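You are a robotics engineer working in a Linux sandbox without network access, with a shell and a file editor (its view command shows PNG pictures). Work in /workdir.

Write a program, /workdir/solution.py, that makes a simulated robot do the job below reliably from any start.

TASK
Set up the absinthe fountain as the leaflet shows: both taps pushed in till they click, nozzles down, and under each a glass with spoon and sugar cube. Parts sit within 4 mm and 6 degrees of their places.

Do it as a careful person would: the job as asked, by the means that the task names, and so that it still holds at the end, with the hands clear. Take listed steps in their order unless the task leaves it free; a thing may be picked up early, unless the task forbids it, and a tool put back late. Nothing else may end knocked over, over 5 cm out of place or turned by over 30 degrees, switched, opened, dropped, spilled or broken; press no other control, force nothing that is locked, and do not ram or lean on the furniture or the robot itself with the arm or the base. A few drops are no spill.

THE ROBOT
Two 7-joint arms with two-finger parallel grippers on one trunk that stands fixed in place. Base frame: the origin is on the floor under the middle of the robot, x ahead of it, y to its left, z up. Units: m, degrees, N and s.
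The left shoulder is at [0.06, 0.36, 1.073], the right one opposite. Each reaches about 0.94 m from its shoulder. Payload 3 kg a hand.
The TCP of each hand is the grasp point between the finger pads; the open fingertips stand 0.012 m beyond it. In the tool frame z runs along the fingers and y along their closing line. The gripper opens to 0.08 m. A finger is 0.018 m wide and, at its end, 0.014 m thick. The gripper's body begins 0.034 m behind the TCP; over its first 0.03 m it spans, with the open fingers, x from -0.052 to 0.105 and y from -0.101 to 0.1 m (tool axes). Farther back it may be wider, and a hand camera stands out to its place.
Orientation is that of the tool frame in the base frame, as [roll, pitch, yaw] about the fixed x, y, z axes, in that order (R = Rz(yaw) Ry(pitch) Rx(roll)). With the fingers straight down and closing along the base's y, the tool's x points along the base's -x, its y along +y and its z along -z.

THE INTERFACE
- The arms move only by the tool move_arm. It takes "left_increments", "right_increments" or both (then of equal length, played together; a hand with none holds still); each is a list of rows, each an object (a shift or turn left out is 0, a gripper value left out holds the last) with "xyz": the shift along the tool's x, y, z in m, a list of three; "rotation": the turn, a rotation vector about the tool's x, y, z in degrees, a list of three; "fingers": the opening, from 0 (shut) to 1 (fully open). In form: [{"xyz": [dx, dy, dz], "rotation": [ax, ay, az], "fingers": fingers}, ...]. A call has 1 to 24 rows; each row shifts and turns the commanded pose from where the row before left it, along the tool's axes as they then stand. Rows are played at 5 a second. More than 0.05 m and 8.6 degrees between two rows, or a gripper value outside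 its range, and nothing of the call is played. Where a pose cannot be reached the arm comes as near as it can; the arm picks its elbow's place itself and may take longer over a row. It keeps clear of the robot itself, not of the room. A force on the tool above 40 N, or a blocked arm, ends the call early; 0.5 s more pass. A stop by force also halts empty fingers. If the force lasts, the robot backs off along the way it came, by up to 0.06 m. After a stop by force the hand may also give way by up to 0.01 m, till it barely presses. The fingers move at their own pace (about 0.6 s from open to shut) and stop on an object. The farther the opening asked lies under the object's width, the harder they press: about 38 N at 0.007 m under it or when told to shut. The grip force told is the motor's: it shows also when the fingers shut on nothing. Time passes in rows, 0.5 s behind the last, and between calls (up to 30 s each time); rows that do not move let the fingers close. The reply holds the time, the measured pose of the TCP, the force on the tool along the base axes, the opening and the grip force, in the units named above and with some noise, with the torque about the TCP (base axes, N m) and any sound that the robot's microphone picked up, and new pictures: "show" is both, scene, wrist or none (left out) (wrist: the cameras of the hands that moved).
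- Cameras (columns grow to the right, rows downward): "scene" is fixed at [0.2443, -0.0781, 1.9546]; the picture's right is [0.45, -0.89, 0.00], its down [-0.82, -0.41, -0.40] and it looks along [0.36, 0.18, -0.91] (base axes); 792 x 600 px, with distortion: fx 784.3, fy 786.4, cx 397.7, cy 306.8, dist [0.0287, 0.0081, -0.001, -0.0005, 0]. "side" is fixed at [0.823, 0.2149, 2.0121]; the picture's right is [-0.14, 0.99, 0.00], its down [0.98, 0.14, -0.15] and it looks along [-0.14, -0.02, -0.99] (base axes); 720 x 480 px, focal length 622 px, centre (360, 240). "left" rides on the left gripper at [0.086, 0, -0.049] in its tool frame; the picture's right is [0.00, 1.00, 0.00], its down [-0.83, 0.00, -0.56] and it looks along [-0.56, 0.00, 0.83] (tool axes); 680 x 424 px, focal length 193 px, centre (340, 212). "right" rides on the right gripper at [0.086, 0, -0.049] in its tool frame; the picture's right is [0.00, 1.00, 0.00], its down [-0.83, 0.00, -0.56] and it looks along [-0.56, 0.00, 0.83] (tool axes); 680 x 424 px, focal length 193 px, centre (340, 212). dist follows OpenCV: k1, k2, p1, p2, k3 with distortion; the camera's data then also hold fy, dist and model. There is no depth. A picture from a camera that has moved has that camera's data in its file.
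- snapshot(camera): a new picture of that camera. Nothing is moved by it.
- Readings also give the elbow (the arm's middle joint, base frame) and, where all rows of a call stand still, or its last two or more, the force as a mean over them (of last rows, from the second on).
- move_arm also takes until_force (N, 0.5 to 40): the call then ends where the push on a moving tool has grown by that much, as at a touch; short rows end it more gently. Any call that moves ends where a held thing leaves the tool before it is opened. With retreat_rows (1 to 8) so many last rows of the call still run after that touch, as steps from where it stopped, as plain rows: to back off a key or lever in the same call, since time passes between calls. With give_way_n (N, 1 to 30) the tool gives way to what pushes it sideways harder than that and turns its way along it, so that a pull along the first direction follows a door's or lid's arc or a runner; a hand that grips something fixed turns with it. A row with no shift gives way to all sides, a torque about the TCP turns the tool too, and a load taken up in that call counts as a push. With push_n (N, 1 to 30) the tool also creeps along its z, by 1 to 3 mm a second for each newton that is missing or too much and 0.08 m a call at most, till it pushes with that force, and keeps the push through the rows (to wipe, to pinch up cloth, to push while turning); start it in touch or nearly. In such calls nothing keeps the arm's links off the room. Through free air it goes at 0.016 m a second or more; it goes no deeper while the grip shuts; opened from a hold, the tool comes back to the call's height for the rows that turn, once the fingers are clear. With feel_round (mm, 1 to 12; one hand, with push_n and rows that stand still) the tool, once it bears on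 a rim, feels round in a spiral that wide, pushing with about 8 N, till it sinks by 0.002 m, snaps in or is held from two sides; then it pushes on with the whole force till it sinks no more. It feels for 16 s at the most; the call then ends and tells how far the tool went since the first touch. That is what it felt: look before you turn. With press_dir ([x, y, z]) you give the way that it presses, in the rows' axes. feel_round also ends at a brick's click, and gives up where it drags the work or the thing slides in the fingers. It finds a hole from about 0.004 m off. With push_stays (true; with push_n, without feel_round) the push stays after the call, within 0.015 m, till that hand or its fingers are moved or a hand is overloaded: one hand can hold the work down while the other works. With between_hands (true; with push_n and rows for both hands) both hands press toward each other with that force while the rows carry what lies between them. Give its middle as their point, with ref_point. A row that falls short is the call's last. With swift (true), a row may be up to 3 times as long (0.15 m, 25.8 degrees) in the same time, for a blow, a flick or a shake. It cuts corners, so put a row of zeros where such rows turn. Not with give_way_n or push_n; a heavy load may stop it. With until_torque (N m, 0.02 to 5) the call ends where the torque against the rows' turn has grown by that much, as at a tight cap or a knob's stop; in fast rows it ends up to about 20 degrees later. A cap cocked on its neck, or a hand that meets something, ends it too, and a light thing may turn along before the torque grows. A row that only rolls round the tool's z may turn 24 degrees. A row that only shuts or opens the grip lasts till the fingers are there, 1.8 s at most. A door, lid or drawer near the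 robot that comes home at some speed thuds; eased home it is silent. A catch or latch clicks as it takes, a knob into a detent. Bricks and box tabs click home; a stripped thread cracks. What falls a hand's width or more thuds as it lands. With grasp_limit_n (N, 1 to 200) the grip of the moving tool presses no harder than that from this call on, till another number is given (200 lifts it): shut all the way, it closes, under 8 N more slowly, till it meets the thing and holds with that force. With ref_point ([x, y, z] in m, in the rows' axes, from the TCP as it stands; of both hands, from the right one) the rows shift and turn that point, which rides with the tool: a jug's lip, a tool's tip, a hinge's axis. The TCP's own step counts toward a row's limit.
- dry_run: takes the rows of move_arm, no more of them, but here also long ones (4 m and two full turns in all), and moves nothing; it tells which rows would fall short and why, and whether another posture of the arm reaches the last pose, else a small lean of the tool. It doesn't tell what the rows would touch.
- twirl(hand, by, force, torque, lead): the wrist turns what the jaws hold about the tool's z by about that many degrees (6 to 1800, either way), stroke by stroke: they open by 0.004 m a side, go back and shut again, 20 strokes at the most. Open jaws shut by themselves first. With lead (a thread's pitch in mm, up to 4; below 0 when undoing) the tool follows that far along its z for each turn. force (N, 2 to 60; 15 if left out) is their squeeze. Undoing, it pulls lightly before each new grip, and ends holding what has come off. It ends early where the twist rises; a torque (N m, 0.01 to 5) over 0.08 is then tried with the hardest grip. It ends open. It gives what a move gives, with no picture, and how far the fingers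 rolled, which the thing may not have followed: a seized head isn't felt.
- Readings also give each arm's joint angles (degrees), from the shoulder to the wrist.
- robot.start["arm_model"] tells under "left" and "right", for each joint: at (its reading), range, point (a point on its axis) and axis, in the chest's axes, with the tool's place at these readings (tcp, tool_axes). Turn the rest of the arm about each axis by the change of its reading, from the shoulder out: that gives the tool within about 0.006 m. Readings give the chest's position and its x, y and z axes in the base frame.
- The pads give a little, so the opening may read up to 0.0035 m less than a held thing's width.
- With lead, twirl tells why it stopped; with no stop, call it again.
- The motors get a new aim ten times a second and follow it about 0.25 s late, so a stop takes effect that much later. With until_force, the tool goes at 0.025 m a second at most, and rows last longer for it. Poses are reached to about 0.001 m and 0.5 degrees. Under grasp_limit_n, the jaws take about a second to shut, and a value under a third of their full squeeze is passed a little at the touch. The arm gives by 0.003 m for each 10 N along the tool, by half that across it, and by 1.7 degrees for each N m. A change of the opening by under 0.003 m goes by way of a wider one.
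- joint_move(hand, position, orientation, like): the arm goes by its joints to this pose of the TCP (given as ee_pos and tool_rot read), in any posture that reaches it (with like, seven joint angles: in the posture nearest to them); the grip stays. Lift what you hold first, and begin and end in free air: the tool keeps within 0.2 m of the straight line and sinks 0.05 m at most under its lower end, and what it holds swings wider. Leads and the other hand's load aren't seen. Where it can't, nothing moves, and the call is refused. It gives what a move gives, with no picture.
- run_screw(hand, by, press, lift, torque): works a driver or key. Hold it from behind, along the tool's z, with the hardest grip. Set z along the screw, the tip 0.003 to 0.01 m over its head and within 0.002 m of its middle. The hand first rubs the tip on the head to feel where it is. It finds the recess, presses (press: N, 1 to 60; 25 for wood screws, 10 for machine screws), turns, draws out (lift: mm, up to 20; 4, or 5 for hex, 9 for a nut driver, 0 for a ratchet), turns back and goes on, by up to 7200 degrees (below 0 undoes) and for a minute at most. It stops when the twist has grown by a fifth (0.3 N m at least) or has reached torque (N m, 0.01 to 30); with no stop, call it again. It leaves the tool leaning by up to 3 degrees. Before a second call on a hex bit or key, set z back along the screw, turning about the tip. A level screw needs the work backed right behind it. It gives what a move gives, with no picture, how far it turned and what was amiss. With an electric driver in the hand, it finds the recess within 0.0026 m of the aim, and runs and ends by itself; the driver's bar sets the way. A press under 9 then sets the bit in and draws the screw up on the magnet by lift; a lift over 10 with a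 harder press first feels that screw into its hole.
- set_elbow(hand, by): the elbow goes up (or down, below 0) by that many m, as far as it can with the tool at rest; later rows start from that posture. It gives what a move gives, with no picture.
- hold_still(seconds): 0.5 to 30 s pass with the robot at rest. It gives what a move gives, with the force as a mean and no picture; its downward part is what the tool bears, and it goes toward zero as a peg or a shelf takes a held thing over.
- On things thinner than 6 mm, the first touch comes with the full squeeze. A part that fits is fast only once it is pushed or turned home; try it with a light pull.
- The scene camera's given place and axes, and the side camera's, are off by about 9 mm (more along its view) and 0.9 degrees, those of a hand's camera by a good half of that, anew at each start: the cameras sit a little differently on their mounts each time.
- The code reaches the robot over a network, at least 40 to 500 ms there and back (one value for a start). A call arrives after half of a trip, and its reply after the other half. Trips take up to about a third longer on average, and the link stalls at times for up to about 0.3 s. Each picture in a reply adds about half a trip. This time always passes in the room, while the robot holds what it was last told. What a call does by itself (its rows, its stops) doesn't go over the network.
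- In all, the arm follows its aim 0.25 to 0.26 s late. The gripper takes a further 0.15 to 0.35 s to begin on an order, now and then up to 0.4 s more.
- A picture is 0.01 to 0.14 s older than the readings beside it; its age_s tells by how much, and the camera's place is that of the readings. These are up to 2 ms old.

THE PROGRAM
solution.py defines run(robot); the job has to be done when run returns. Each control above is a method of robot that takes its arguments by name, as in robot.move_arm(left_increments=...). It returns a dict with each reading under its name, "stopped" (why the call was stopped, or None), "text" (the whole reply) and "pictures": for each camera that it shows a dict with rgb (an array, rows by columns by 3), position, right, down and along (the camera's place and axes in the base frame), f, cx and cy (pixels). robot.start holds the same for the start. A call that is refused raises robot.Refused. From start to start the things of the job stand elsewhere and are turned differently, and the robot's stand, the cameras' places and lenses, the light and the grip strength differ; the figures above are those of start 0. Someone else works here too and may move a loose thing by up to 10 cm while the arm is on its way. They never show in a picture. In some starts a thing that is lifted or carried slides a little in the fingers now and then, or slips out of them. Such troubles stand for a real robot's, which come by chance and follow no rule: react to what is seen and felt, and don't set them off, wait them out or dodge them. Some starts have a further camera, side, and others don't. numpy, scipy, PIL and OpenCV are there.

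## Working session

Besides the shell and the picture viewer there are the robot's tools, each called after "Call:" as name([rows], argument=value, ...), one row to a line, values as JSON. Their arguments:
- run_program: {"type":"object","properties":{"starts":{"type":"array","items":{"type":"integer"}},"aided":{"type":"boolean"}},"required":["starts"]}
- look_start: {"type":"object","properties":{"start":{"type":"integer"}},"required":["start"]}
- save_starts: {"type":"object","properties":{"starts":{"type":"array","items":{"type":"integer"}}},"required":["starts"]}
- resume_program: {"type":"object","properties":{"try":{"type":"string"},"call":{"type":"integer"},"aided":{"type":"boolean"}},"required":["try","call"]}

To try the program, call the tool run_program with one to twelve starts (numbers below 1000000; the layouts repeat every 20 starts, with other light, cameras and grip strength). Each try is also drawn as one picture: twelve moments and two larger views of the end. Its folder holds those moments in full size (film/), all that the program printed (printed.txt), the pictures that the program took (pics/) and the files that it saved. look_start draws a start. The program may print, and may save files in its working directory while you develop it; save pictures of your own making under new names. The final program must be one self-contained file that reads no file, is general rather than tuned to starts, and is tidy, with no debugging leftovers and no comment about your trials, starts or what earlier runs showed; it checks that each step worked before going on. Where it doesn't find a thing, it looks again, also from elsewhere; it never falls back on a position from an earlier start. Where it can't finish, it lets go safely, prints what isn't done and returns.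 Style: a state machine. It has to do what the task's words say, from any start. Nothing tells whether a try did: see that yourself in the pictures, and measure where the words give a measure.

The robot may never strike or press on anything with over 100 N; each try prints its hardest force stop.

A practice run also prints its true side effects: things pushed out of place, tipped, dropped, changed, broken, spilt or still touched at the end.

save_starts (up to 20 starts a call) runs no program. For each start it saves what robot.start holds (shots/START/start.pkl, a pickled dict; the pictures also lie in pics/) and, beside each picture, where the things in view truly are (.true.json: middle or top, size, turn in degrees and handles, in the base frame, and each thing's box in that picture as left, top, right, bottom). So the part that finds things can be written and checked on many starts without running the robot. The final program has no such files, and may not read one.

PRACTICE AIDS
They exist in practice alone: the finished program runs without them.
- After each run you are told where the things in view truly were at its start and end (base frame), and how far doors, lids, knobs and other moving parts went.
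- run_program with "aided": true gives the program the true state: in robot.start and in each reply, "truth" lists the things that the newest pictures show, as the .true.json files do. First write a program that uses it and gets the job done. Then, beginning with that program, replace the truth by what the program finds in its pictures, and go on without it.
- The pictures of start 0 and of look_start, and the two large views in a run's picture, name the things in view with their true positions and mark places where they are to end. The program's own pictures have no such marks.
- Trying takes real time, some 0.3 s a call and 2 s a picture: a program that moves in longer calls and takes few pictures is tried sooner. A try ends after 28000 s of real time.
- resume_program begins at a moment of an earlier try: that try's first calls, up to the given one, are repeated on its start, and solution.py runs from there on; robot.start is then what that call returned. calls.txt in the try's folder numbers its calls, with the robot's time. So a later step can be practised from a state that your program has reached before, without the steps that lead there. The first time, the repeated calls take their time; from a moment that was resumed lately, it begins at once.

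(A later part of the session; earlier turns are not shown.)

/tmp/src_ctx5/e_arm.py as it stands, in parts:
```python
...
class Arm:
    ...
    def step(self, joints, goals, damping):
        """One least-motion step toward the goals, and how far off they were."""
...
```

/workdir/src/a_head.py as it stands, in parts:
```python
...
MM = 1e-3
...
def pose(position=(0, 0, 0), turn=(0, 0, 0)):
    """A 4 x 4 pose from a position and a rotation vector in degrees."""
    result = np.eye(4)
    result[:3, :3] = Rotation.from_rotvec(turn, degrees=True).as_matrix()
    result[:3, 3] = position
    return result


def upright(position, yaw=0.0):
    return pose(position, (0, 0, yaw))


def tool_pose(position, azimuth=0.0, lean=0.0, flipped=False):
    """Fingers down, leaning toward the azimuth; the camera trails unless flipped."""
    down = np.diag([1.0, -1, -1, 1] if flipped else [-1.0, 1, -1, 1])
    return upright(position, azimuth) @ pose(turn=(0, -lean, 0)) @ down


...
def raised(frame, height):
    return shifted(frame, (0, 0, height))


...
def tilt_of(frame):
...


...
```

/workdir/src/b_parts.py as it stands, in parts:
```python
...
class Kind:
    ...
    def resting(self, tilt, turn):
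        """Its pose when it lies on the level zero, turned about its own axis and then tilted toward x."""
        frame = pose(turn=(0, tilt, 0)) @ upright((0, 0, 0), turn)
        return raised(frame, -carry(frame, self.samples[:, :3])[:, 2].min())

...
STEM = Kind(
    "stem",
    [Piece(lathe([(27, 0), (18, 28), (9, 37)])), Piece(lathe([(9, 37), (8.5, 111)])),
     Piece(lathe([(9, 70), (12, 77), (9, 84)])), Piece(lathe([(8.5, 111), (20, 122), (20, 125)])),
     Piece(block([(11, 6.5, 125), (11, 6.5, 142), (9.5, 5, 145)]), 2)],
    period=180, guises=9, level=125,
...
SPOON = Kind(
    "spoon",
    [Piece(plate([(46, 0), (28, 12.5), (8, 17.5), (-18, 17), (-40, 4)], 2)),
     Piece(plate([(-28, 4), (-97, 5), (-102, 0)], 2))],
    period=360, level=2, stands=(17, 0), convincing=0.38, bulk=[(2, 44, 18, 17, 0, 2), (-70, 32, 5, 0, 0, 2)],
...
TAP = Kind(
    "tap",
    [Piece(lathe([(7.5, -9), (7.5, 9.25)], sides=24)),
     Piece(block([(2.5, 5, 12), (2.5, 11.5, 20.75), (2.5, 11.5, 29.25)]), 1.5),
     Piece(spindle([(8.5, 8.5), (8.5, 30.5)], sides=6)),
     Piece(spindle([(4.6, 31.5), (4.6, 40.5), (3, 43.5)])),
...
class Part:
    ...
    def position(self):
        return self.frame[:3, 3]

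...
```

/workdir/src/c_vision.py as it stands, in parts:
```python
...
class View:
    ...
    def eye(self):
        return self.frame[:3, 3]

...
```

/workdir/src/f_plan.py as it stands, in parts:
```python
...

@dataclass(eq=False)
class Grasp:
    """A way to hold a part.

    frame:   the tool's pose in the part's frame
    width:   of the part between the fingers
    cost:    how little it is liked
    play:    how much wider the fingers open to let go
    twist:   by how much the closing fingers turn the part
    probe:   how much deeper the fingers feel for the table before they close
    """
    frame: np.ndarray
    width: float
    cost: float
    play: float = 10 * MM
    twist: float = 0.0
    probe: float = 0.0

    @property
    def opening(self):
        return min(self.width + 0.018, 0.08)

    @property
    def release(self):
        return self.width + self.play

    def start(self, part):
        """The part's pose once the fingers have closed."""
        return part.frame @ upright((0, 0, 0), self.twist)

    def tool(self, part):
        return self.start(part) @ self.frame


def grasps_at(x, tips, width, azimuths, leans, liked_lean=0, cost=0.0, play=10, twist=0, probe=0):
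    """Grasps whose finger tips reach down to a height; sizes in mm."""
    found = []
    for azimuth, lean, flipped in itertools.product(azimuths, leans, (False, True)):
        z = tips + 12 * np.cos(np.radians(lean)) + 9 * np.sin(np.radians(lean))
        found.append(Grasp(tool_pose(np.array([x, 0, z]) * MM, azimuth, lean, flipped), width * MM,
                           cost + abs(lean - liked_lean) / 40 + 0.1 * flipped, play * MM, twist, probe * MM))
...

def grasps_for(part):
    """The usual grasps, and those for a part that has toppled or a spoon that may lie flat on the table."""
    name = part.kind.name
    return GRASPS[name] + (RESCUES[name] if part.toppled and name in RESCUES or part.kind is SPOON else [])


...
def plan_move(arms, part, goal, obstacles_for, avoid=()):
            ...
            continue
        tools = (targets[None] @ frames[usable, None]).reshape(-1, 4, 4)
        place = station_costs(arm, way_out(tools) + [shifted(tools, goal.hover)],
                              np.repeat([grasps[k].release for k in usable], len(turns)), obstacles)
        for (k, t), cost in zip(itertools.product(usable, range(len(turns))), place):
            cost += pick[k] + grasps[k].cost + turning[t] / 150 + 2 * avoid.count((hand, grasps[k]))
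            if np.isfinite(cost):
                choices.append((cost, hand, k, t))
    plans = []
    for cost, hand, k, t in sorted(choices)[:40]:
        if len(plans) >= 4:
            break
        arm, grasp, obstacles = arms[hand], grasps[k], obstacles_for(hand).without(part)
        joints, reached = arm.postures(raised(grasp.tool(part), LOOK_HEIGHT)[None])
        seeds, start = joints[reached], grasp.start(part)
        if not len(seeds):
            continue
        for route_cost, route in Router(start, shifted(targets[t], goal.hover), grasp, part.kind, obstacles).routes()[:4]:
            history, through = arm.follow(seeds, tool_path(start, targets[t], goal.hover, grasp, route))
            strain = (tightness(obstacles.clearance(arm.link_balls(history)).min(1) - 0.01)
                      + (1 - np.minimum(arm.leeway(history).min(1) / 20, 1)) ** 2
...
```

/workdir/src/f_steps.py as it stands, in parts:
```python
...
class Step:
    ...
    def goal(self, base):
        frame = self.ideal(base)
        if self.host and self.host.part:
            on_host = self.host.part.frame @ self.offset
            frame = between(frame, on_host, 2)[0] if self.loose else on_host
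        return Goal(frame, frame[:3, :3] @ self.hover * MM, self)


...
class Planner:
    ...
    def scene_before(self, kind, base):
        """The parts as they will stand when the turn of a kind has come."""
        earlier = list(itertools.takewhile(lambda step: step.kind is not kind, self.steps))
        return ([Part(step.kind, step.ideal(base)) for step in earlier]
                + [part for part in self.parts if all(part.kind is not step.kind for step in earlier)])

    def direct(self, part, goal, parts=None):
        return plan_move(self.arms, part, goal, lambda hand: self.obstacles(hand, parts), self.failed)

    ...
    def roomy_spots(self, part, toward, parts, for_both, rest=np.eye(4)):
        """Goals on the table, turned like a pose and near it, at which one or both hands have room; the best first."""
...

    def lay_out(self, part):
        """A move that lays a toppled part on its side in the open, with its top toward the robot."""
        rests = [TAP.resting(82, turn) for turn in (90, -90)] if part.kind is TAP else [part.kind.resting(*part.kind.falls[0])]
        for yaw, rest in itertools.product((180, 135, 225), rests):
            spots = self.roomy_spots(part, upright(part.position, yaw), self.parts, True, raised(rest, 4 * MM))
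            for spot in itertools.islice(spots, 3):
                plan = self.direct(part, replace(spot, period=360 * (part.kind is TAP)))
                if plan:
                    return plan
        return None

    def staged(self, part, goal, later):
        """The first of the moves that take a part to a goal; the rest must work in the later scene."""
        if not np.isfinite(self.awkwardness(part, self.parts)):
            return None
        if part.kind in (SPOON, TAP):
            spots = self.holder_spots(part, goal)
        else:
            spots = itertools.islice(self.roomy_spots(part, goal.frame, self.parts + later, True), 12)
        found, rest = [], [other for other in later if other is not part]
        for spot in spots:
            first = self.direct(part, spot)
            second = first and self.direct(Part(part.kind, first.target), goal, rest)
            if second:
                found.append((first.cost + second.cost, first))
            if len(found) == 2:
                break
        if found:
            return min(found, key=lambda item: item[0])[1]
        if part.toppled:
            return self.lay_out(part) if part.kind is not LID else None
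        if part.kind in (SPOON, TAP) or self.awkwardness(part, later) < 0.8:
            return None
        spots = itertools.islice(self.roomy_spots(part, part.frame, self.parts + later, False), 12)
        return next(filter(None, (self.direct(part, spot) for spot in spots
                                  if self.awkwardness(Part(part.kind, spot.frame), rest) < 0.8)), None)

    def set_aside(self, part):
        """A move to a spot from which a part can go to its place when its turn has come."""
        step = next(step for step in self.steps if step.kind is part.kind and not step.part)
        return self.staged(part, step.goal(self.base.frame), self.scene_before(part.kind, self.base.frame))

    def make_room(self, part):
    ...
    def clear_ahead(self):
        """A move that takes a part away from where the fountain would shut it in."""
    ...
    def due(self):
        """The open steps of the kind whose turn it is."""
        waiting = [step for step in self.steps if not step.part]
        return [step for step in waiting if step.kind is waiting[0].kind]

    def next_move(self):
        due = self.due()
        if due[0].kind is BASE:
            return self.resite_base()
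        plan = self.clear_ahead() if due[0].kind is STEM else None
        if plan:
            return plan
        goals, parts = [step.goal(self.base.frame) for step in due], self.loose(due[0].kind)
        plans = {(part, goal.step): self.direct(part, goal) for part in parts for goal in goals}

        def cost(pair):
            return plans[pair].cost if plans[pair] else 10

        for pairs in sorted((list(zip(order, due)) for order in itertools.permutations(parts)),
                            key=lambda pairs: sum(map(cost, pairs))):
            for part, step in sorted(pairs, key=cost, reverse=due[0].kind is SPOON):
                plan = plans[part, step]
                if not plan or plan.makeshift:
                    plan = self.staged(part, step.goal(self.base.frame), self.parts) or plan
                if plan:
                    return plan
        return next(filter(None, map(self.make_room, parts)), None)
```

```bash
cd /workdir && python3 - <<'E'
def sub(f,a,b,n=1):
    s=open(f).read();assert s.count(a)>=1,(f,a);open(f,'w').write(s.replace(a,b,n))
def cut(f,a,b,new):
    s=open(f).read();i=s.index(a);j=s.index(b,i);open(f,'w').write(s[:i]+new+s[j:])
f='src/f_plan.py'
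cut(f,'@dataclass(eq=False)\nclass Grasp','def grasps_for','''@dataclass(eq=False)
class Grasp:
    """A way to hold a part.

    frame:   the tool's pose in the part's frame
    width:   of the part between the fingers
    cost:    how little it is liked
    gape:    how much wider the fingers open to take it
    play:    how much wider they open to let go
    twist:   by how much the closing fingers turn the part
    probe:   how much deeper they feel for the table before they close
    """
    frame: np.ndarray
    width: float
    cost: float
    gape: float = 18 * MM
    play: float = 10 * MM
    twist: float = 0.0
    probe: float = 0.0

    @property
    def opening(self):
        return min(self.width + self.gape, 0.08)

    @property
    def release(self):
        return self.width + self.play

    def start(self, part):
        """The part's pose once the fingers have closed."""
        return part.frame @ upright((0, 0, 0), self.twist)

    def tool(self, part):
        return self.start(part) @ self.frame


def grasps_at(x, tips, width, azimuths, leans, liked_lean=0, cost=0.0, **details):
    """Grasps from above whose finger tips reach down to a height; sizes in mm."""
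    found = []
    for azimuth, lean, flipped in itertools.product(azimuths, leans, (False, True)):
        z = tips + 12 * np.cos(np.radians(lean)) + 9 * np.sin(np.radians(lean))
        found.append(Grasp(tool_pose(np.array([x, 0, z]) * MM, azimuth, lean, flipped), width * MM,
                           cost + abs(lean - liked_lean) / 40 + 0.1 * flipped, **details))
    return found


def grasps_across(place, width, depth, azimuths, leans, axis=np.eye(4)):
    """Grasps from the side, at a place along an axis, whose finger tips reach past it by some depth; sizes in mm."""
    return [Grasp(axis @ tool_pose((0, 0, place * MM), azimuth, lean, flipped) @ pose((0, 0, (depth - 12) * MM)),
                  width * MM, 1.0, gape=12 * MM)
            for azimuth, lean, flipped in itertools.product(azimuths, leans, (False, True))]


AROUND, SIDES, LEANS = range(0, 360, 15), range(0, 360, 90), (0, 12, 24, 36, 48)
GRASPS = {
    "base": grasps_at(0, 22, 14, (0, 180), (0, 7, 14, 24)) + grasps_at(0, 22, 23, (90, 270), (0, 7, 14, 24), cost=0.1),
    "stem": grasps_at(0, 126.5, 13, (0, 180), LEANS) + grasps_at(0, 126.5, 22, (90, 270), LEANS, cost=0.1)
    + grasps_at(0, 113, 40, AROUND, LEANS, cost=1.2),
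    "globe": grasps_at(0, 119, 58, AROUND, LEANS),
    "basket": grasps_at(0, 66, 57, AROUND, LEANS),
    "lid": grasps_at(0, 22, 17, AROUND, LEANS),
    "glass": grasps_at(0, 85, 60, AROUND, LEANS + (60,)),
    "spoon": [grasp for x in (-72, -84) for grasp in grasps_at(x, -8, 10, (0,), (0, 10, 20, 30, 40), cost=-x / 50)],
    "cube": [grasp for tips, cost in ((2.5, 0), (7, 0.5)) for twist in (0, -22, 22)
             for grasp in grasps_at(0, tips, 16, SIDES, LEANS + (60,), cost=cost + abs(twist) / 15, twist=twist)]
    + grasps_at(0, 10.5, 16, SIDES, (0,), cost=1.5),
    "tap": grasps_at(16, -8.5, 16, (0,), (10, 14, 18, 24, 30, 36, 44), liked_lean=24, play=16 * MM),
}
SLANTS, WIDE_SLANTS = (40, 52, 64, 76, 88), (45, 60, 75, 90, 105, 120, 135)
RESCUES = {
    "stem": grasps_across(123, 40, 10, AROUND, SLANTS) + grasps_across(55, 18, 8, AROUND, WIDE_SLANTS),
    "globe": grasps_across(132, 58, 8, AROUND, SLANTS + (100, 112)) + grasps_across(4, 51, 8, AROUND, WIDE_SLANTS + (150,)),
    "basket": grasps_across(71, 57, 8, AROUND, SLANTS) + grasps_across(36, 48, 8, AROUND, WIDE_SLANTS),
    "lid": grasps_across(9, 60, 8, AROUND, SLANTS),
    "glass": grasps_across(95, 60, 8, AROUND, SLANTS) + grasps_across(37, 37, 8, AROUND, WIDE_SLANTS),
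    "tap": grasps_across(22, 5, 6, (90, 270), (16, 28) + SLANTS + (105, 120, 135))
    + grasps_across(-23, 6.4, 4, range(0, 360, 30), (100, 115, 130, 145))
    + grasps_across(22, 16, 5, range(0, 360, 30), WIDE_SLANTS, axis=pose(turn=(0, 90, 0))),
    "spoon": [grasp for x, width in ((-5, 35), (-50, 9), (-70, 9), (-88, 10))
              for grasp in grasps_at(x, 0.5, width, (0, 180), (0, 7, 14, 24, 36), cost=2 - x / 200, gape=8 * MM, probe=3 * MM)],
}


''')
sub(f,'''    plans = []
    for cost, hand, k, t in sorted(choices)[:40]:
        if len(plans) >= 4:
            break
''','''    plans, tried = [], []
    for cost, hand, k, t in sorted(choices):
        if len(plans) >= 4 or len(tried) >= (40 if goal.step else 16):
            break
        if tried.count((hand, k)) >= 4:
            continue
        tried.append((hand, k))
''')
f='src/f_steps.py'
cut(f,'    def lay_out','    def staged','''    def lay_out(self, part):
        """A move that lays a toppled part down in the open, on its side if it can, with its top toward the robot."""
        sides = [TAP.resting(82, turn) for turn in (90, -90)] if part.kind is TAP else []
        as_it_lies = part.kind.resting(tilt_of(part.frame), np.degrees(np.arctan2(part.frame[2, 1], -part.frame[2, 0])))
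        for rest, yaw in itertools.product(sides + [as_it_lies], (180, 130, 230)):
            spots = self.roomy_spots(part, upright(part.position, yaw), self.parts, True, raised(rest, 4 * MM))
            for spot in itertools.islice(spots, 2):
                plan = self.direct(part, replace(spot, period=360))
                if plan:
                    return plan
        return None

''')
sub(f,"self.parts + later, True), 12)\n        found","self.parts + later, True), 5 if part.toppled else 12)\n        found")
sub(f,'''        plan = self.clear_ahead() if due[0].kind is STEM else None
        if plan:
''','''        fallen = [part for part in self.parts if part.toppled or part.kind is SPOON and part.position[2] < self.room.table + 0.01]
        plan = next(filter(None, map(self.set_aside, fallen)), None) or due[0].kind is STEM and self.clear_ahead()
        if plan:
''')
sub(f,'''        step = next(step for step in self.steps if step.kind is part.kind and not step.part)
        return self.staged(part, step.goal(self.base.frame), self.scene_before(part.kind, self.base.frame))''','''        step = next(step for step in self.steps if step.kind is part.kind and not step.part)
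        later = self.parts if step in self.due() else self.scene_before(part.kind, self.base.frame)
        return self.staged(part, step.goal(self.base.frame), later)''')
E
export OMP_NUM_THREADS=1 OPENBLAS_NUM_THREADS=1; (timeout 570 python3 dev/rescuetest.py 0 6 stem globe basket lid > /tmp/f1 2>&1 &); timeout 570 python3 dev/rescuetest.py 0 10 glass tap spoon > /tmp/f2 2>&1; cat /tmp/f1 /tmp/f2 | sed -e 's/([-0-9]*>[-0-9]*)/ /g' | cut -c1-200
```

```text
0 stem [ 93. 115.] [0.89 0.56] yaw-31 ~glo@0.73,0.01:L0 1.7 ~ste@0.58,-0.14:L27 5.3MK ~ste@0.64,-0.14:L93 2.7 stem:L0 2.2 t29
1 stem [93. 92.] [0.72 0.36] yaw152 ~ste@0.61,-0.02:L18 4.0MK stem:L0 1.9 t20
2 stem [93. 34.] [0.61 0.45] yaw54 ~ste@0.55,0.13:L16 4.4MK ~ste@0.70,0.01:R93 3.2 ~cub@0.55,-0.14:L0 2.1 stem:L0 1.8 t37
3 stem [ 93. 125.] [0.73 0.45] yaw113 ~cub@0.55,-0.17:L12 2.6 ~glo@0.58,0.31:L0 2.0 ~ste@0.73,0.01:L18 3.2MK stem:L0 2.2 t189
4 stem [93. 65.] [0.59 0.33] yaw138 ~ste@0.61,-0.10:L7 3.4MK ~cub@0.55,0.02:L36 3.4 stem:L0 1.8 t27
5 stem [93. 74.] [0.61 0.28] yaw84 ~ste@0.58,-0.09:L33 3.6MK ~gla@0.58,0.21:R12 1.7 ~cub@0.55,-0.24:R36 3.5 stem:L0 1.7 t30
0 globe [62. 72.] [0.76 0.45] yaw-31 ~glo@0.73,0.01:L17 3.9 glob:L0 1.7 t11
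1 globe [ 62. 126.] [0.55 0.31] yaw152 ~glo@0.64,0.22:L62 2.5 glob:L0 1.7 t28
2 globe [62. 54.] [0.7  0.42] yaw54 ~glo@0.55,-0.08:L26 3.1 glob:L0 1.9 t11
3 globe [62. 73.] [0.85 0.49] yaw113 ~glo@0.82,0.04:L29 2.8 glob:L24 2.3 t10
0 glass [88  0] [ 0.84 -0.01] yaw-31 ~gla@0.58,-0.14:R23 4.0MK ~gla@0.55,0.04:L88 2.0 rgla:R36 2.1 lgla:L36 2.7 t18
1 glass [88  0] [ 0.78 -0.1 ] yaw-166 ~gla@0.64,0.01:R24 2.9MK rgla:R36 1.7 t8
2 glass [88  0] [0.68 0.32] yaw-98 ~gla@0.58,-0.08:L15 3.8MK ~gla@0.55,-0.14:L88 1.5 rgla:R36 1.8 lgla:L36 3.0 t29
3 glass [88  0] [ 0.84 -0.03] yaw113 ~gla@0.73,0.01:L28 3.5MK rgla:R36 1.7 t8
4 glass [88  0] [ 0.72 -0.29] yaw40 ~gla@0.61,-0.10:R28 3.2MK rgla:R36 1.9 lgla:L36 3.0 t20
5 glass [88  0] [ 0.96 -0.18] yaw84 FAIL!! pickinf t0
6 glass [88  0] [ 0.89 -0.3 ] yaw-8 ~gla@0.55,-0.14:R17 3.9MK ~gla@0.58,-0.20:L88 1.5 rgla:R36 1.8 lgla:L36 3.0 t24
7 glass [88  0] [0.83 0.03] yaw-75 ~gla@0.58,-0.12:L23 4.1MK ~gla@0.61,-0.18:L88 1.6 rgla:L36 2.2 t14
8 glass [88  0] [ 0.83 -0.2 ] yaw141 ~gla@0.58,0.00:R52 2.6 rgla:R36 2.2 lgla:L36 2.7 t14
9 glass [88  0] [ 0.79 -0.18] yaw-5 ~gla@0.58,0.00:R15 3.8MK rgla:R36 1.8 t10
0 tap [34  0] [0.63 0.3 ] yaw-28 rtap:L24 2.7 FAIL!! pickinf t5
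1 tap [82 90] [0.59 0.06] yaw119 ~tap@0.59,0.04:L18 3.6MK rtap:R24 2.5 t8
2 tap [82 90] [0.67 0.35] yaw68 ~tap@0.58,0.30:L54 4.1MK ltap:L24 2.9 rtap:L24 2.8 t11
3 tap [82 90] [0.68 0.02] yaw71 ~tap@0.55,-0.20:R6 3.5MK ~tap@0.58,0.11:L30 3.6MK rtap:L24 3.0 t10
4 tap [146   0] [0.73 0.34] yaw15 ~tap@0.58,-0.01:L33 4.7MK ~tap@0.58,-0.07:R34 2.2MK ~tap@0.58,-0.01:R58 4.5MK ~tap@0.58,0.21:L18 3.6MK rtap:R24 3.0 t43
5 tap [34  0] [ 0.59 -0.04] yaw54 FAIL!! pickinf t0
6 tap [146   0] [0.62 0.19] yaw156 ~tap@0.55,-0.17:L52 2.7MK ~tap@0.55,-0.08:L46 2.0MK ~tap@0.55,-0.17:L46 2.0MK ~tap@0.55,-0.08:L46 2.0MK ~tap@0.55,-0.17:L46 2.0MK ~tap@0.55,-0.08:L46 2.0MK t38
7 tap [ 82 -90] [0.75 0.09] yaw-4 FAIL!! pickinf t0
8 tap [82 90] [0.64 0.21] yaw65 ltap:L24 2.8 FAIL!! pickinf t4
9 tap [ 82 -90] [0.57 0.12] yaw2 ~tap@0.58,0.07:L6 3.1MK rtap:R24 2.7 t7
0 spoon [0 0] [ 0.63 -0.01] yaw23 ~spo@0.62,0.00:L14 3.8MK lspo:L10 4.1 t13
1 spoon [0 0] [ 0.71 -0.08] yaw-10 ~spo@0.63,-0.10:L14 5.2MK rspo:L10 2.9 t7
2 spoon [0 0] [0.62 0.14] yaw-5 ~spo@0.60,0.06:L7 4.8MK lspo:L10 3.9 rspo:L10 3.2 t10
3 spoon [0 0] [0.71 0.04] yaw-13 ~spo@0.62,-0.05:R36 6.0MK rspo:L10 3.6 t5
4 spoon [0 0] [ 0.82 -0.14] yaw45 ~spo@0.77,-0.03:R0 4.6MK lspo:L0 4.2 t12
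5 spoon [0 0] [ 0.77 -0.07] yaw-13 ~cub@0.58,-0.09:R0 1.9 FAIL!! pickinf t14
6 spoon [0 0] [ 0.7  -0.03] yaw-20 ~spo@0.67,-0.06:R24 5.2MK rspo:L40 4.4 t9
7 spoon [0 0] [0.7  0.12] yaw-38 ~spo@0.62,0.10:L14 4.6MK rspo:L10 3.0 t6
8 spoon [0 0] [ 0.7  -0.07] yaw-19 ~spo@0.65,-0.10:L0 4.3MK lspo:L10 3.8 t13
9 spoon [0 0] [0.69 0.01] yaw-19 ~spo@0.69,-0.07:L0 4.3MK rspo:L10 3.1 t7
```

```bash
cd /workdir; ls -la . src dev; wc -l src/*.py
```

```text
.:
total 148
drwxr-xr-x  8 agent agent   4096 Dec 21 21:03 .
drwxr-xr-x 22 root  root    4096 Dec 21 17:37 ..
drwxr-xr-x  3 agent agent   4096 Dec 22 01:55 dev
-rw-r--r--  1 agent agent    880 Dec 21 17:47 geo.py
drwxr-xr-x  2 agent agent   4096 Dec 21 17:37 pics
drwxr-xr-x 55 agent agent   4096 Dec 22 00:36 runs
drwxr-xr-x 22 agent agent   4096 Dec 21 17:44 shots
-rw-r--r--  1 agent agent 106924 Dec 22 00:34 solution.py
drwxr-xr-x  2 agent agent   4096 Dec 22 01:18 src
drwxr-xr-x  3 agent agent   4096 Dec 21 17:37 start0
-rw-r--r--  1 agent agent    404 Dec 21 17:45 truthlib.py

dev:
total 2128
drwxr-xr-x 3 agent agent    4096 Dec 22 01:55 .
drwxr-xr-x 8 agent agent    4096 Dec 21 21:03 ..
-rw-r--r-- 1 agent agent    2278 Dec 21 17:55 ba0.py
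-rw-r--r-- 1 agent agent    2008 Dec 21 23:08 bench.py
-rw-r--r-- 1 agent agent 2005422 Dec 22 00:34 clouds.pkl
-rw-r--r-- 1 agent agent    2223 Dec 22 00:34 dropbench.py
-rw-r--r-- 1 agent agent    1794 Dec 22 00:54 drops.py
-rw-r--r-- 1 agent agent    3745 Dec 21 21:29 dv.py
-rw-r--r-- 1 agent agent     770 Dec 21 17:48 e1.py
-rw-r--r-- 1 agent agent     604 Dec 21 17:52 e2.py
-rw-r--r-- 1 agent agent     935 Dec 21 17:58 e3.py
-rw-r--r-- 1 agent agent    1954 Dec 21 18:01 e4.py
-rw-r--r-- 1 agent agent    1436 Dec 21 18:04 e5.py
-rw-r--r-- 1 agent agent    1395 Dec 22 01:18 falltest.py
-rw-r--r-- 1 agent agent    1060 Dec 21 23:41 findtest.py
-rw-r--r-- 1 agent agent    1007 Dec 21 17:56 handov.py
-rw-r--r-- 1 agent agent    2182 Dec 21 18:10 iktest.py
-rw-r--r-- 1 agent agent     918 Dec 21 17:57 kin0.py
-rw-r--r-- 1 agent agent    3075 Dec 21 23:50 lg.py
drwxr-xr-x 3 agent agent    4096 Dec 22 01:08 old
-rw-r--r-- 1 agent agent    1766 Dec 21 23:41 opt.py
-rw-r--r-- 1 agent agent     750 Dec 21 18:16 ov1.py
-rw-r--r-- 1 agent agent    1575 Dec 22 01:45 plantest.py
-rw-r--r-- 1 agent agent    1587 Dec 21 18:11 rect.py
-rw-r--r-- 1 agent agent    2234 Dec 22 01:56 rescuetest.py
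-rw-r--r-- 1 agent agent     396 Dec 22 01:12 room1.pkl
-rw-r--r-- 1 agent agent     396 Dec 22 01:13 room11.pkl
-rw-r--r-- 1 agent agent     396 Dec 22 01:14 room13.pkl
-rw-r--r-- 1 agent agent     396 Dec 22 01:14 room15.pkl
-rw-r--r-- 1 agent agent     396 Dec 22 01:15 room16.pkl
-rw-r--r-- 1 agent agent     396 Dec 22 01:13 room2.pkl
-rw-r--r-- 1 agent agent     396 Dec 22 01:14 room4.pkl
-rw-r--r-- 1 agent agent     396 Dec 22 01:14 room5.pkl
-rw-r--r-- 1 agent agent     396 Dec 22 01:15 room6.pkl
-rw-r--r-- 1 agent agent     396 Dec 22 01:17 room8.pkl
-rw-r--r-- 1 agent agent     701 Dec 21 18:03 show.py
-rw-r--r-- 1 agent agent    5065 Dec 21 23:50 spy.py
-rw-r--r-- 1 agent agent    2736 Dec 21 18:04 xlib.py
-rw-r--r-- 1 agent agent    1993 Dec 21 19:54 y1.py
-rw-r--r-- 1 agent agent    2072 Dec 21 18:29 y2.py
-rw-r--r-- 1 agent agent    1342 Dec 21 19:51 y3.py
-rw-r--r-- 1 agent agent    1101 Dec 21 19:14 y4.py

src:
total 136
drwxr-xr-x 2 agent agent  4096 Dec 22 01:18 .
drwxr-xr-x 8 agent agent  4096 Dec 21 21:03 ..
-rw-r--r-- 1 agent agent  3218 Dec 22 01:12 a_head.py
-rw-r--r-- 1 agent agent 13159 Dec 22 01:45 b_parts.py
-rw-r--r-- 1 agent agent 12806 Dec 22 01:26 c_vision.py
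-rw-r--r-- 1 agent agent  7222 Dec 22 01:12 d_survey.py
-rw-r--r-- 1 agent agent  7989 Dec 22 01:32 d_tfind.py
-rw-r--r-- 1 agent agent 11029 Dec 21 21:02 e_arm.py
-rw-r--r-- 1 agent agent 14211 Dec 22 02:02 f_plan.py
-rw-r--r-- 1 agent agent 13538 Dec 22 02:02 f_steps.py
-rw-r--r-- 1 agent agent  7554 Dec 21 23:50 g_hand.py
-rw-r--r-- 1 agent agent 21136 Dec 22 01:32 h_job.py
   105 src/a_head.py
   267 src/b_parts.py
   241 src/c_vision.py
   131 src/d_survey.py
   143 src/d_tfind.py
   223 src/e_arm.py
   294 src/f_plan.py
   241 src/f_steps.py
   149 src/g_hand.py
   444 src/h_job.py
  2238 total
```

```bash
cd /workdir; cat src/a_head.py src/b_parts.py
```

```text
"""Set up the absinthe fountain as its leaflet shows.

The hand cameras are calibrated on a short survey of the table, and the parts
are found by fitting their outlines to the pictures. A state machine then takes
them in the leaflet's order: plan, look, grip, carry, seat, let go, check.
Lengths are in metres, except for the shapes of the parts, which are in mm.
"""
import copy
import itertools
from dataclasses import dataclass, field, replace
from enum import Enum
from functools import cache, cached_property

import cv2
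import numpy as np
from numpy.lib.stride_tricks import sliding_window_view
from scipy import ndimage
from scipy.optimize import least_squares
from scipy.spatial import ConvexHull
from scipy.spatial.distance import cdist
from scipy.spatial.transform import Rotation

MM = 1e-3
HANDS = ("left", "right")


# ---------------------------------------------------------------- poses

def pose(position=(0, 0, 0), turn=(0, 0, 0)):
    """A 4 x 4 pose from a position and a rotation vector in degrees."""
    result = np.eye(4)
    result[:3, :3] = Rotation.from_rotvec(turn, degrees=True).as_matrix()
    result[:3, 3] = position
    return result


def upright(position, yaw=0.0):
    return pose(position, (0, 0, yaw))


def tool_pose(position, azimuth=0.0, lean=0.0, flipped=False):
    """Fingers down, leaning toward the azimuth; the camera trails unless flipped."""
    down = np.diag([1.0, -1, -1, 1] if flipped else [-1.0, 1, -1, 1])
    return upright(position, azimuth) @ pose(turn=(0, -lean, 0)) @ down


def shifted(frame, shift):
    result = frame.copy()
    result[..., :3, 3] += shift
    return result


def raised(frame, height):
    return shifted(frame, (0, 0, height))


def inverse(frame):
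    return np.linalg.inv(frame)


def carry(frame, points):
    return points @ frame[:3, :3].T + frame[:3, 3]


def unit(vectors):
    return vectors / np.maximum(np.linalg.norm(vectors, axis=-1, keepdims=True), 1e-12)


def wrap(angle, period=360.0):
    return (angle + period / 2) % period - period / 2


def yaw_of(frame):
    return np.degrees(np.arctan2(frame[1, 0], frame[0, 0]))


def tilt_of(frame):
    return np.degrees(np.arctan2(np.hypot(*frame[:2, 2]), frame[2, 2]))


def turn_between(first, second):
    """The rotation vector (degrees, base axes) that takes one pose to another."""
    return Rotation.from_matrix(second[:3, :3] @ first[:3, :3].T).as_rotvec(degrees=True)


def gap(first, second):
    """Distance and angle between two poses."""
    return np.linalg.norm(second[:3, 3] - first[:3, 3]), np.linalg.norm(turn_between(first, second))


def nudged(frame, shift, turn):
    """A pose shifted along the base axes and turned about its own origin."""
    result = pose(frame[:3, 3] + shift, turn)
    result[:3, :3] = result[:3, :3] @ frame[:3, :3]
    return result


def between(first, second, count):
    """Evenly spaced poses after the first, up to the second."""
    shares = np.arange(1, count + 1)[:, None] / count
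    frames = shifted(np.tile(first, (count, 1, 1)), shares * (second[:3, 3] - first[:3, 3]))
    frames[:, :3, :3] = Rotation.from_rotvec(shares * turn_between(first, second), degrees=True).as_matrix() @ first[:3, :3]
    return frames


# ---------------------------------------------------------------- shapes of the parts

def lathe(profile, x=0.0, sides=40):
    """Corners of a solid turned about a vertical axis, from (radius, height) pairs."""
    angles = np.linspace(0, 2 * np.pi, sides, endpoint=False)
    return np.array([(x + r * np.cos(a), r * np.sin(a), z) for r, z in profile for a in angles])


def spindle(profile, z=0.0, sides=24):
    """The same about a level axis along x, from (radius, x) pairs."""
    return lathe(profile, sides=sides)[:, [2, 1, 0]] + (0, 0, z)


def block(layers, x=0.0, y=0.0, corner=0.0):
    """Corners of a stack of rectangles, from (half length, half width, height) layers."""
    arc = np.linspace(0, np.pi / 2, 9 if corner else 1)
    return np.array([(x + sx * (a - corner + corner * np.cos(t)), y + sy * (b - corner + corner * np.sin(t)), z)
                     for a, b, z in layers for t in arc for sx in (-1, 1) for sy in (-1, 1)])


def slab(half_length, half_width, height, corners):
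    """Corners of a slab whose two ends are rounded by different radii."""
    layers = [(half_length, half_width, 0), (half_length, half_width, height)]
    first, second = (block(layers, corner=corner) for corner in corners)
    return np.vstack([first[first[:, 0] < 0], second[second[:, 0] > 0]])


def plate(outline, thickness):
    """Corners of a flat piece that is symmetric about the x axis."""
    return np.array([(x, side * y, z) for x, y in outline for side in (-1, 1) for z in (0, thickness)])


class Piece:
    """A convex piece with sample points along its edges.

    Its weight says how well those edges show; with none it only hides what is behind it.
    """

    def __init__(self, corners, weight=1.0, hides=True):
        corners = np.unique(corners.round(6), axis=0) * MM
        hull = ConvexHull(corners)
        self.corners, self.hides = corners, hides
        self.planes = np.unique(hull.equations.round(6), axis=0)
        self.middle = corners.mean(0)
        self.reach = np.linalg.norm(corners - self.middle, axis=1).max()
        rows = []
        for face, k in itertools.product(range(len(hull.simplices)), range(3)):
            other = hull.neighbors[face, k]
            normals = hull.equations[[face, other], :3]
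            if other < face or normals[0] @ normals[1] > 0.9999 or not weight:
                continue
            start, end = corners[np.delete(hull.simplices[face], k)]
            length = np.linalg.norm(end - start)
            count = int(np.ceil(length / (1.6 * MM)))
            for share in (np.arange(count) + 0.5) / count:
                rows.append(np.r_[start + share * (end - start), (end - start) / count, normals.ravel(), weight])
        self.samples = np.array(rows).reshape(-1, 13)

    def covers(self, points, eye, margin):
        """Which of the points lie behind this piece, grown by the margin, for an eye."""
        sight = unit(points - eye)
        near = np.linalg.norm(np.cross(sight, self.middle - eye), axis=1) < self.reach + margin
        outside = points[near] @ self.planes[:, :3].T + self.planes[:, 3] - margin
        slope = (eye - points[near]) @ self.planes[:, :3].T
        crossing = -outside / np.where(np.abs(slope) < 1e-9, 1e-9, slope)
        enter = np.where(slope < 0, crossing, 0).max(1, initial=0)
        leave = np.where(slope >= 0, crossing, 1).min(1, initial=1)
        near[near] = enter < leave
        return near


def hoop(radius, z, x=0.0, weight=1.0):
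    """Edge samples of a level circle that shows from every side."""
    count = int(2 * np.pi * radius / 1.6)
    points = lathe([(radius, z)], x, count) * MM
    steps = (np.roll(points, -1, 0) - np.roll(points, 1, 0)) / 2
    return np.c_[points, steps, np.tile((0, 0, 1, 0, 0, -1, weight), (count, 1))]


def bead(radius, z, half_width, half_height, x=0.0, weight=1.0):
    """Edge samples of a level ring with an oval section, which shows only its outline."""
    found = []
    for angle in np.radians(np.arange(0, 360, 30)):
        samples = hoop(radius + half_width * np.cos(angle), z + half_height * np.sin(angle), x, weight)
        outward = unit(np.cross(samples[:, 3:6], (0, 0, 1)))
        for columns, face in ((slice(6, 9), angle - np.pi / 12), (slice(9, 12), angle + np.pi / 12)):
            samples[:, columns] = unit(outward * np.cos(face) / half_width + (0, 0, np.sin(face) / half_height))
        found.append(samples)
    return np.vstack(found)


@dataclass(eq=False)
class Kind:
    """What all parts of one kind share.

    period:  the turn after which it looks the same (0 for a round part)
    guises:  into how many turns that are hard to tell apart the period divides
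    stands:  the heights over the table at which its origin may be found
    level:   the height of the level edges by which it is searched for
    convincing: the score from which a find is believed
    tint:    the colour that it has at its marks
    falls:   the (tilt, turn about its own axis) pairs at which it may lie after a fall
    bulk:    (x, half length, half width, corner radius, bottom, top) prisms to keep clear of
    """
    name: str
    pieces: list
    period: float
    level: float
    bulk: list
    hoops: list = field(default_factory=list)
    tint: str = ""
    marks: list = field(default_factory=list)
    stands: tuple = (0,)
    guises: int = 1
    convincing: float = 0.24
    falls: list = field(default_factory=list)

    def __post_init__(self):
        self.samples = np.vstack([piece.samples for piece in self.pieces] + self.hoops)
        self.corners = np.vstack([piece.corners for piece in self.pieces] + [ring[::40, :3] for ring in self.hoops])
        self.marks = np.array(self.marks) * MM
        self.middle = (self.corners.min(0) + self.corners.max(0)) / 2
        self.reach = np.linalg.norm(self.corners - self.middle, axis=1).max()

    def resting(self, tilt, turn):
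        """Its pose when it lies on the level zero, turned about its own axis and then tilted toward x."""
        frame = pose(turn=(0, tilt, 0)) @ upright((0, 0, 0), turn)
        return raised(frame, -carry(frame, self.samples[:, :3])[:, 2].min())

    def covers(self, points, eye, margin):
        hidden = np.zeros(len(points), bool)
        for piece in self.pieces:
            if piece.hides:
                hidden[~hidden] = piece.covers(points[~hidden], eye, margin)
        return hidden

    def outline(self, eye):
        """Points, steps along the edge and weights of the edges that an eye sees."""
        points, first, second = self.samples[:, :3], self.samples[:, 6:9], self.samples[:, 9:12]
        faces_first = np.einsum("ij,ij->i", eye - points, first) > 0
        faces_second = np.einsum("ij,ij->i", eye - points, second) > 0
        rim = faces_first != faces_second
        crease = faces_first & faces_second & (np.einsum("ij,ij->i", first, second) < 0.65)
        shown = np.flatnonzero(rim | crease)
        shown = shown[~self.covers(points[shown], eye, -0.3 * MM)]
        return points[shown], self.samples[shown, 3:6], self.samples[shown, 12] * np.where(rim[shown], 1, 0.5)


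def prism_distance(points, half_x, half_y, corner, bottom, top):
    dx, dy = np.abs(points[..., 0]) - half_x + corner, np.abs(points[..., 1]) - half_y + corner
    flat = np.hypot(np.maximum(dx, 0), np.maximum(dy, 0)) + np.minimum(np.maximum(dx, dy), 0) - corner
    dz = np.maximum(bottom - points[..., 2], points[..., 2] - top)
    return np.hypot(np.maximum(flat, 0), np.maximum(dz, 0)) + np.minimum(np.maximum(flat, dz), 0)


def column(radius, bottom, top, x=0.0):
    return x, radius, radius, radius, bottom, top


RING = 97.0         # from the middle of the base to a glass, and to the nozzle above it
SOCKET_HEIGHT = 58.6

BASE = Kind(
    "base",
    [Piece(slab(145, 65, 16, (32, 50)), 0.4), Piece(block([(11.5, 7, 16), (11.5, 7, 35), (9, 4.5, 40)]))],
    period=360, guises=2, convincing=0.29, level=16, bulk=[(0, 145, 65, 32, 0, 18), (0, 12, 7, 0, 16, 40)],
    hoops=[hoop(radius, 18, x) for radius in (30.5, 34) for x in (-RING, RING)],
    tint="green", marks=[(x, y, 16) for x in (-120, -45, 45, 120) for y in (-45, 45)])
STEM = Kind(
    "stem",
    [Piece(lathe([(27, 0), (18, 28), (9, 37)])), Piece(lathe([(9, 37), (8.5, 111)])),
     Piece(lathe([(9, 70), (12, 77), (9, 84)])), Piece(lathe([(8.5, 111), (20, 122), (20, 125)])),
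     Piece(block([(11, 6.5, 125), (11, 6.5, 142), (9.5, 5, 145)]), 2)],
    period=180, guises=9, level=125,
    bulk=[column(27, 0, 35), column(12, 35, 112), column(20, 112, 125), (0, 11, 7, 0, 125, 145)],
    tint="brass", marks=[(0, 0, 137)], falls=[(93, 0)])
GLOBE = Kind(
    "globe",
    [Piece(lathe([(26, 0), (21.8, 24.8)]), 0.5),
     Piece(lathe([(21.8, 24.8), (44.8, 37), (50, 46), (50, 86.8), (42.4, 103.2), (27.8, 123)]), 0.4, hides=False),
     Piece(lathe([(29, 125), (29, 135.4)]))]
    + [Piece(spindle([(9, side * 50.8), (9, side * 65.2)], 57), 4) for side in (-1, 1)],
    period=180, level=135,
    bulk=[column(26, 0, 26), column(42, 26, 36), column(50, 36, 102), column(41, 102, 115), column(30, 115, 135),
          (0, 66, 9, 0, 48, 66)],
    tint="brass", marks=[(side * 58, 0, SOCKET_HEIGHT) for side in (-1, 1)], falls=[(62, 90), (90, 90)])
BASKET = Kind(
    "basket",
    [Piece(lathe([(19, 0), (24, 7), (24, 65)])), Piece(lathe([(28.5, 65), (28.5, 77)]))],
    period=0, level=77, bulk=[column(24, 0, 65), column(29, 65, 77)], hoops=[hoop(22.5, 77)],
    tint="pale", marks=[(x, y, 40) for x, y in ((-12, 0), (12, 0), (0, -12), (0, 12))], falls=[(86, 0)])
LID = Kind(
    "lid",
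    [Piece(lathe([(20, 0), (21, 7)]), 0.5), Piece(lathe([(30, 7), (30, 10), (18, 16), (4, 19)])),
     Piece(lathe([(4, 19), (4, 26)])), Piece(lathe([(5, 26), (8.5, 29), (8.5, 38), (4.5, 43)]), 2)],
    period=0, level=10, bulk=[column(21, 0, 7), column(30, 7, 14), column(18, 14, 19), column(9, 19, 43)],
    tint="brass", marks=[(0, 0, 34)], falls=[(125, 0)])
GLASS = Kind(
    "glass",
    [Piece(lathe([(14.5, 50), (28.2, 94)]), 0.8), Piece(lathe([(12, 24), (18.7, 31.5), (18.7, 42), (14.5, 50)]), 0.5)],
    period=0, level=96,
    bulk=[column(27, 0, 5), column(20, 5, 62), column(25, 62, 80), column(30, 80, 99)],
    hoops=[bead(28.5, 96, 1.8, 2.2), bead(26, 3.5, 1.3, 2)],
    tint="green", marks=lathe([(28.5, 97), (26, 4)], sides=12), falls=[(88, 0), (11, 0)])
SPOON = Kind(
    "spoon",
    [Piece(plate([(46, 0), (28, 12.5), (8, 17.5), (-18, 17), (-40, 4)], 2)),
     Piece(plate([(-28, 4), (-97, 5), (-102, 0)], 2))],
    period=360, level=2, stands=(17, 0), convincing=0.38, bulk=[(2, 44, 18, 17, 0, 2), (-70, 32, 5, 0, 0, 2)],
    tint="pale", marks=[(x, 0, 2) for x in (-78, -53, -21, -1, 19)], falls=[(tilt, 0) for tilt in (-12, -6, 6, 12)])
CUBE = Kind(
    "cube", [Piece(block([(7.8, 7.8, 0.4), (7.8, 7.8, 16)]))],
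    period=90, level=16, stands=(0, 4), convincing=0.38, bulk=[(0, 8, 8, 0, 0, 16)], tint="pale", marks=[(0, 0, 12)])
TAP = Kind(
    "tap",
    [Piece(lathe([(7.5, -9), (7.5, 9.25)], sides=24)),
     Piece(block([(2.5, 5, 12), (2.5, 11.5, 20.75), (2.5, 11.5, 29.25)]), 1.5),
     Piece(spindle([(8.5, 8.5), (8.5, 30.5)], sides=6)),
     Piece(spindle([(4.6, 31.5), (4.6, 40.5), (3, 43.5)])),
     Piece(lathe([(3.2, -28.5), (3.2, -10)], sides=24))],
    period=360, level=4, stands=(36,),
    bulk=[column(8, -10, 11), (0, 3, 12, 0, 11, 29), (19, 12.5, 7, 0, -8, 8), (37, 6.5, 5, 0, -5, 5),
          column(4, -30, -10)],
    tint="brass", marks=[(x, 0, 0) for x in (0, 12, 24, 36)] + [(0, 0, -15), (0, 0, -25)],
    falls=[(tilt, turn) for tilt, step in ((30, 60), (56, 30), (82, 30), (120, 30), (147, 45)) for turn in range(0, 360, step)])
TAP_BLOCK = Kind(
    "tap block", [Piece(block([(85, 32, 0), (85, 32, 26)]))],
    period=180, level=26, convincing=0.37, bulk=[(0, 85, 32, 0, 0, 26)],
    tint="wood", marks=[(x, y, 26) for x in (-75, -20, 20, 75) for y in (-22, 22)])
SPOON_REST = Kind(
    "spoon rest",
    [Piece(block([(55, 40, 0), (55, 40, 4)]))] + [Piece(block([(55, 4, 4), (55, 4, 17)], y=y)) for y in (-34, 34)],
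    period=180, level=17, bulk=[(0, 55, 40, 0, 0, 17)],
    tint="wood", marks=[(x, y, 10) for x in (-8, 8) for y in (-34, -15, 15, 34)])
DISH = Kind(
    "dish", [Piece(block([(62.5, 32.5, 0), (62.5, 32.5, 9)], corner=10), hides=False)],
    period=180, level=9, bulk=[(0, 63, 33, 0, 0, 11)],
    tint="dark", marks=[(x, y, 5) for x in (-45, 0, 45) for y in (-18, 18)])

FINGER = Kind(
    "finger",
    [Piece(block([(9, 7, -9), (9, 7, 12)], y=7), 0),
     Piece(np.vstack([block([(9, 6, -5)], y=9), block([(11, 9, -34)], y=18)]), 0)],
    period=360, level=0, bulk=[])


@dataclass(eq=False)
class Part:
    kind: Kind
    frame: np.ndarray
    placed: bool = False

    @property
    def position(self):
        return self.frame[:3, 3]

    @property
    def toppled(self):
        return tilt_of(self.frame) > 20

    def distance(self, points):
        """How far points are outside its bulk."""
        local = (points - self.position) @ self.frame[:3, :3] / MM
        x, *shapes = np.array(self.kind.bulk, float).T[..., None]
        return prism_distance(local - x[..., None] * (1, 0, 0), *shapes).min(0) * MM
```

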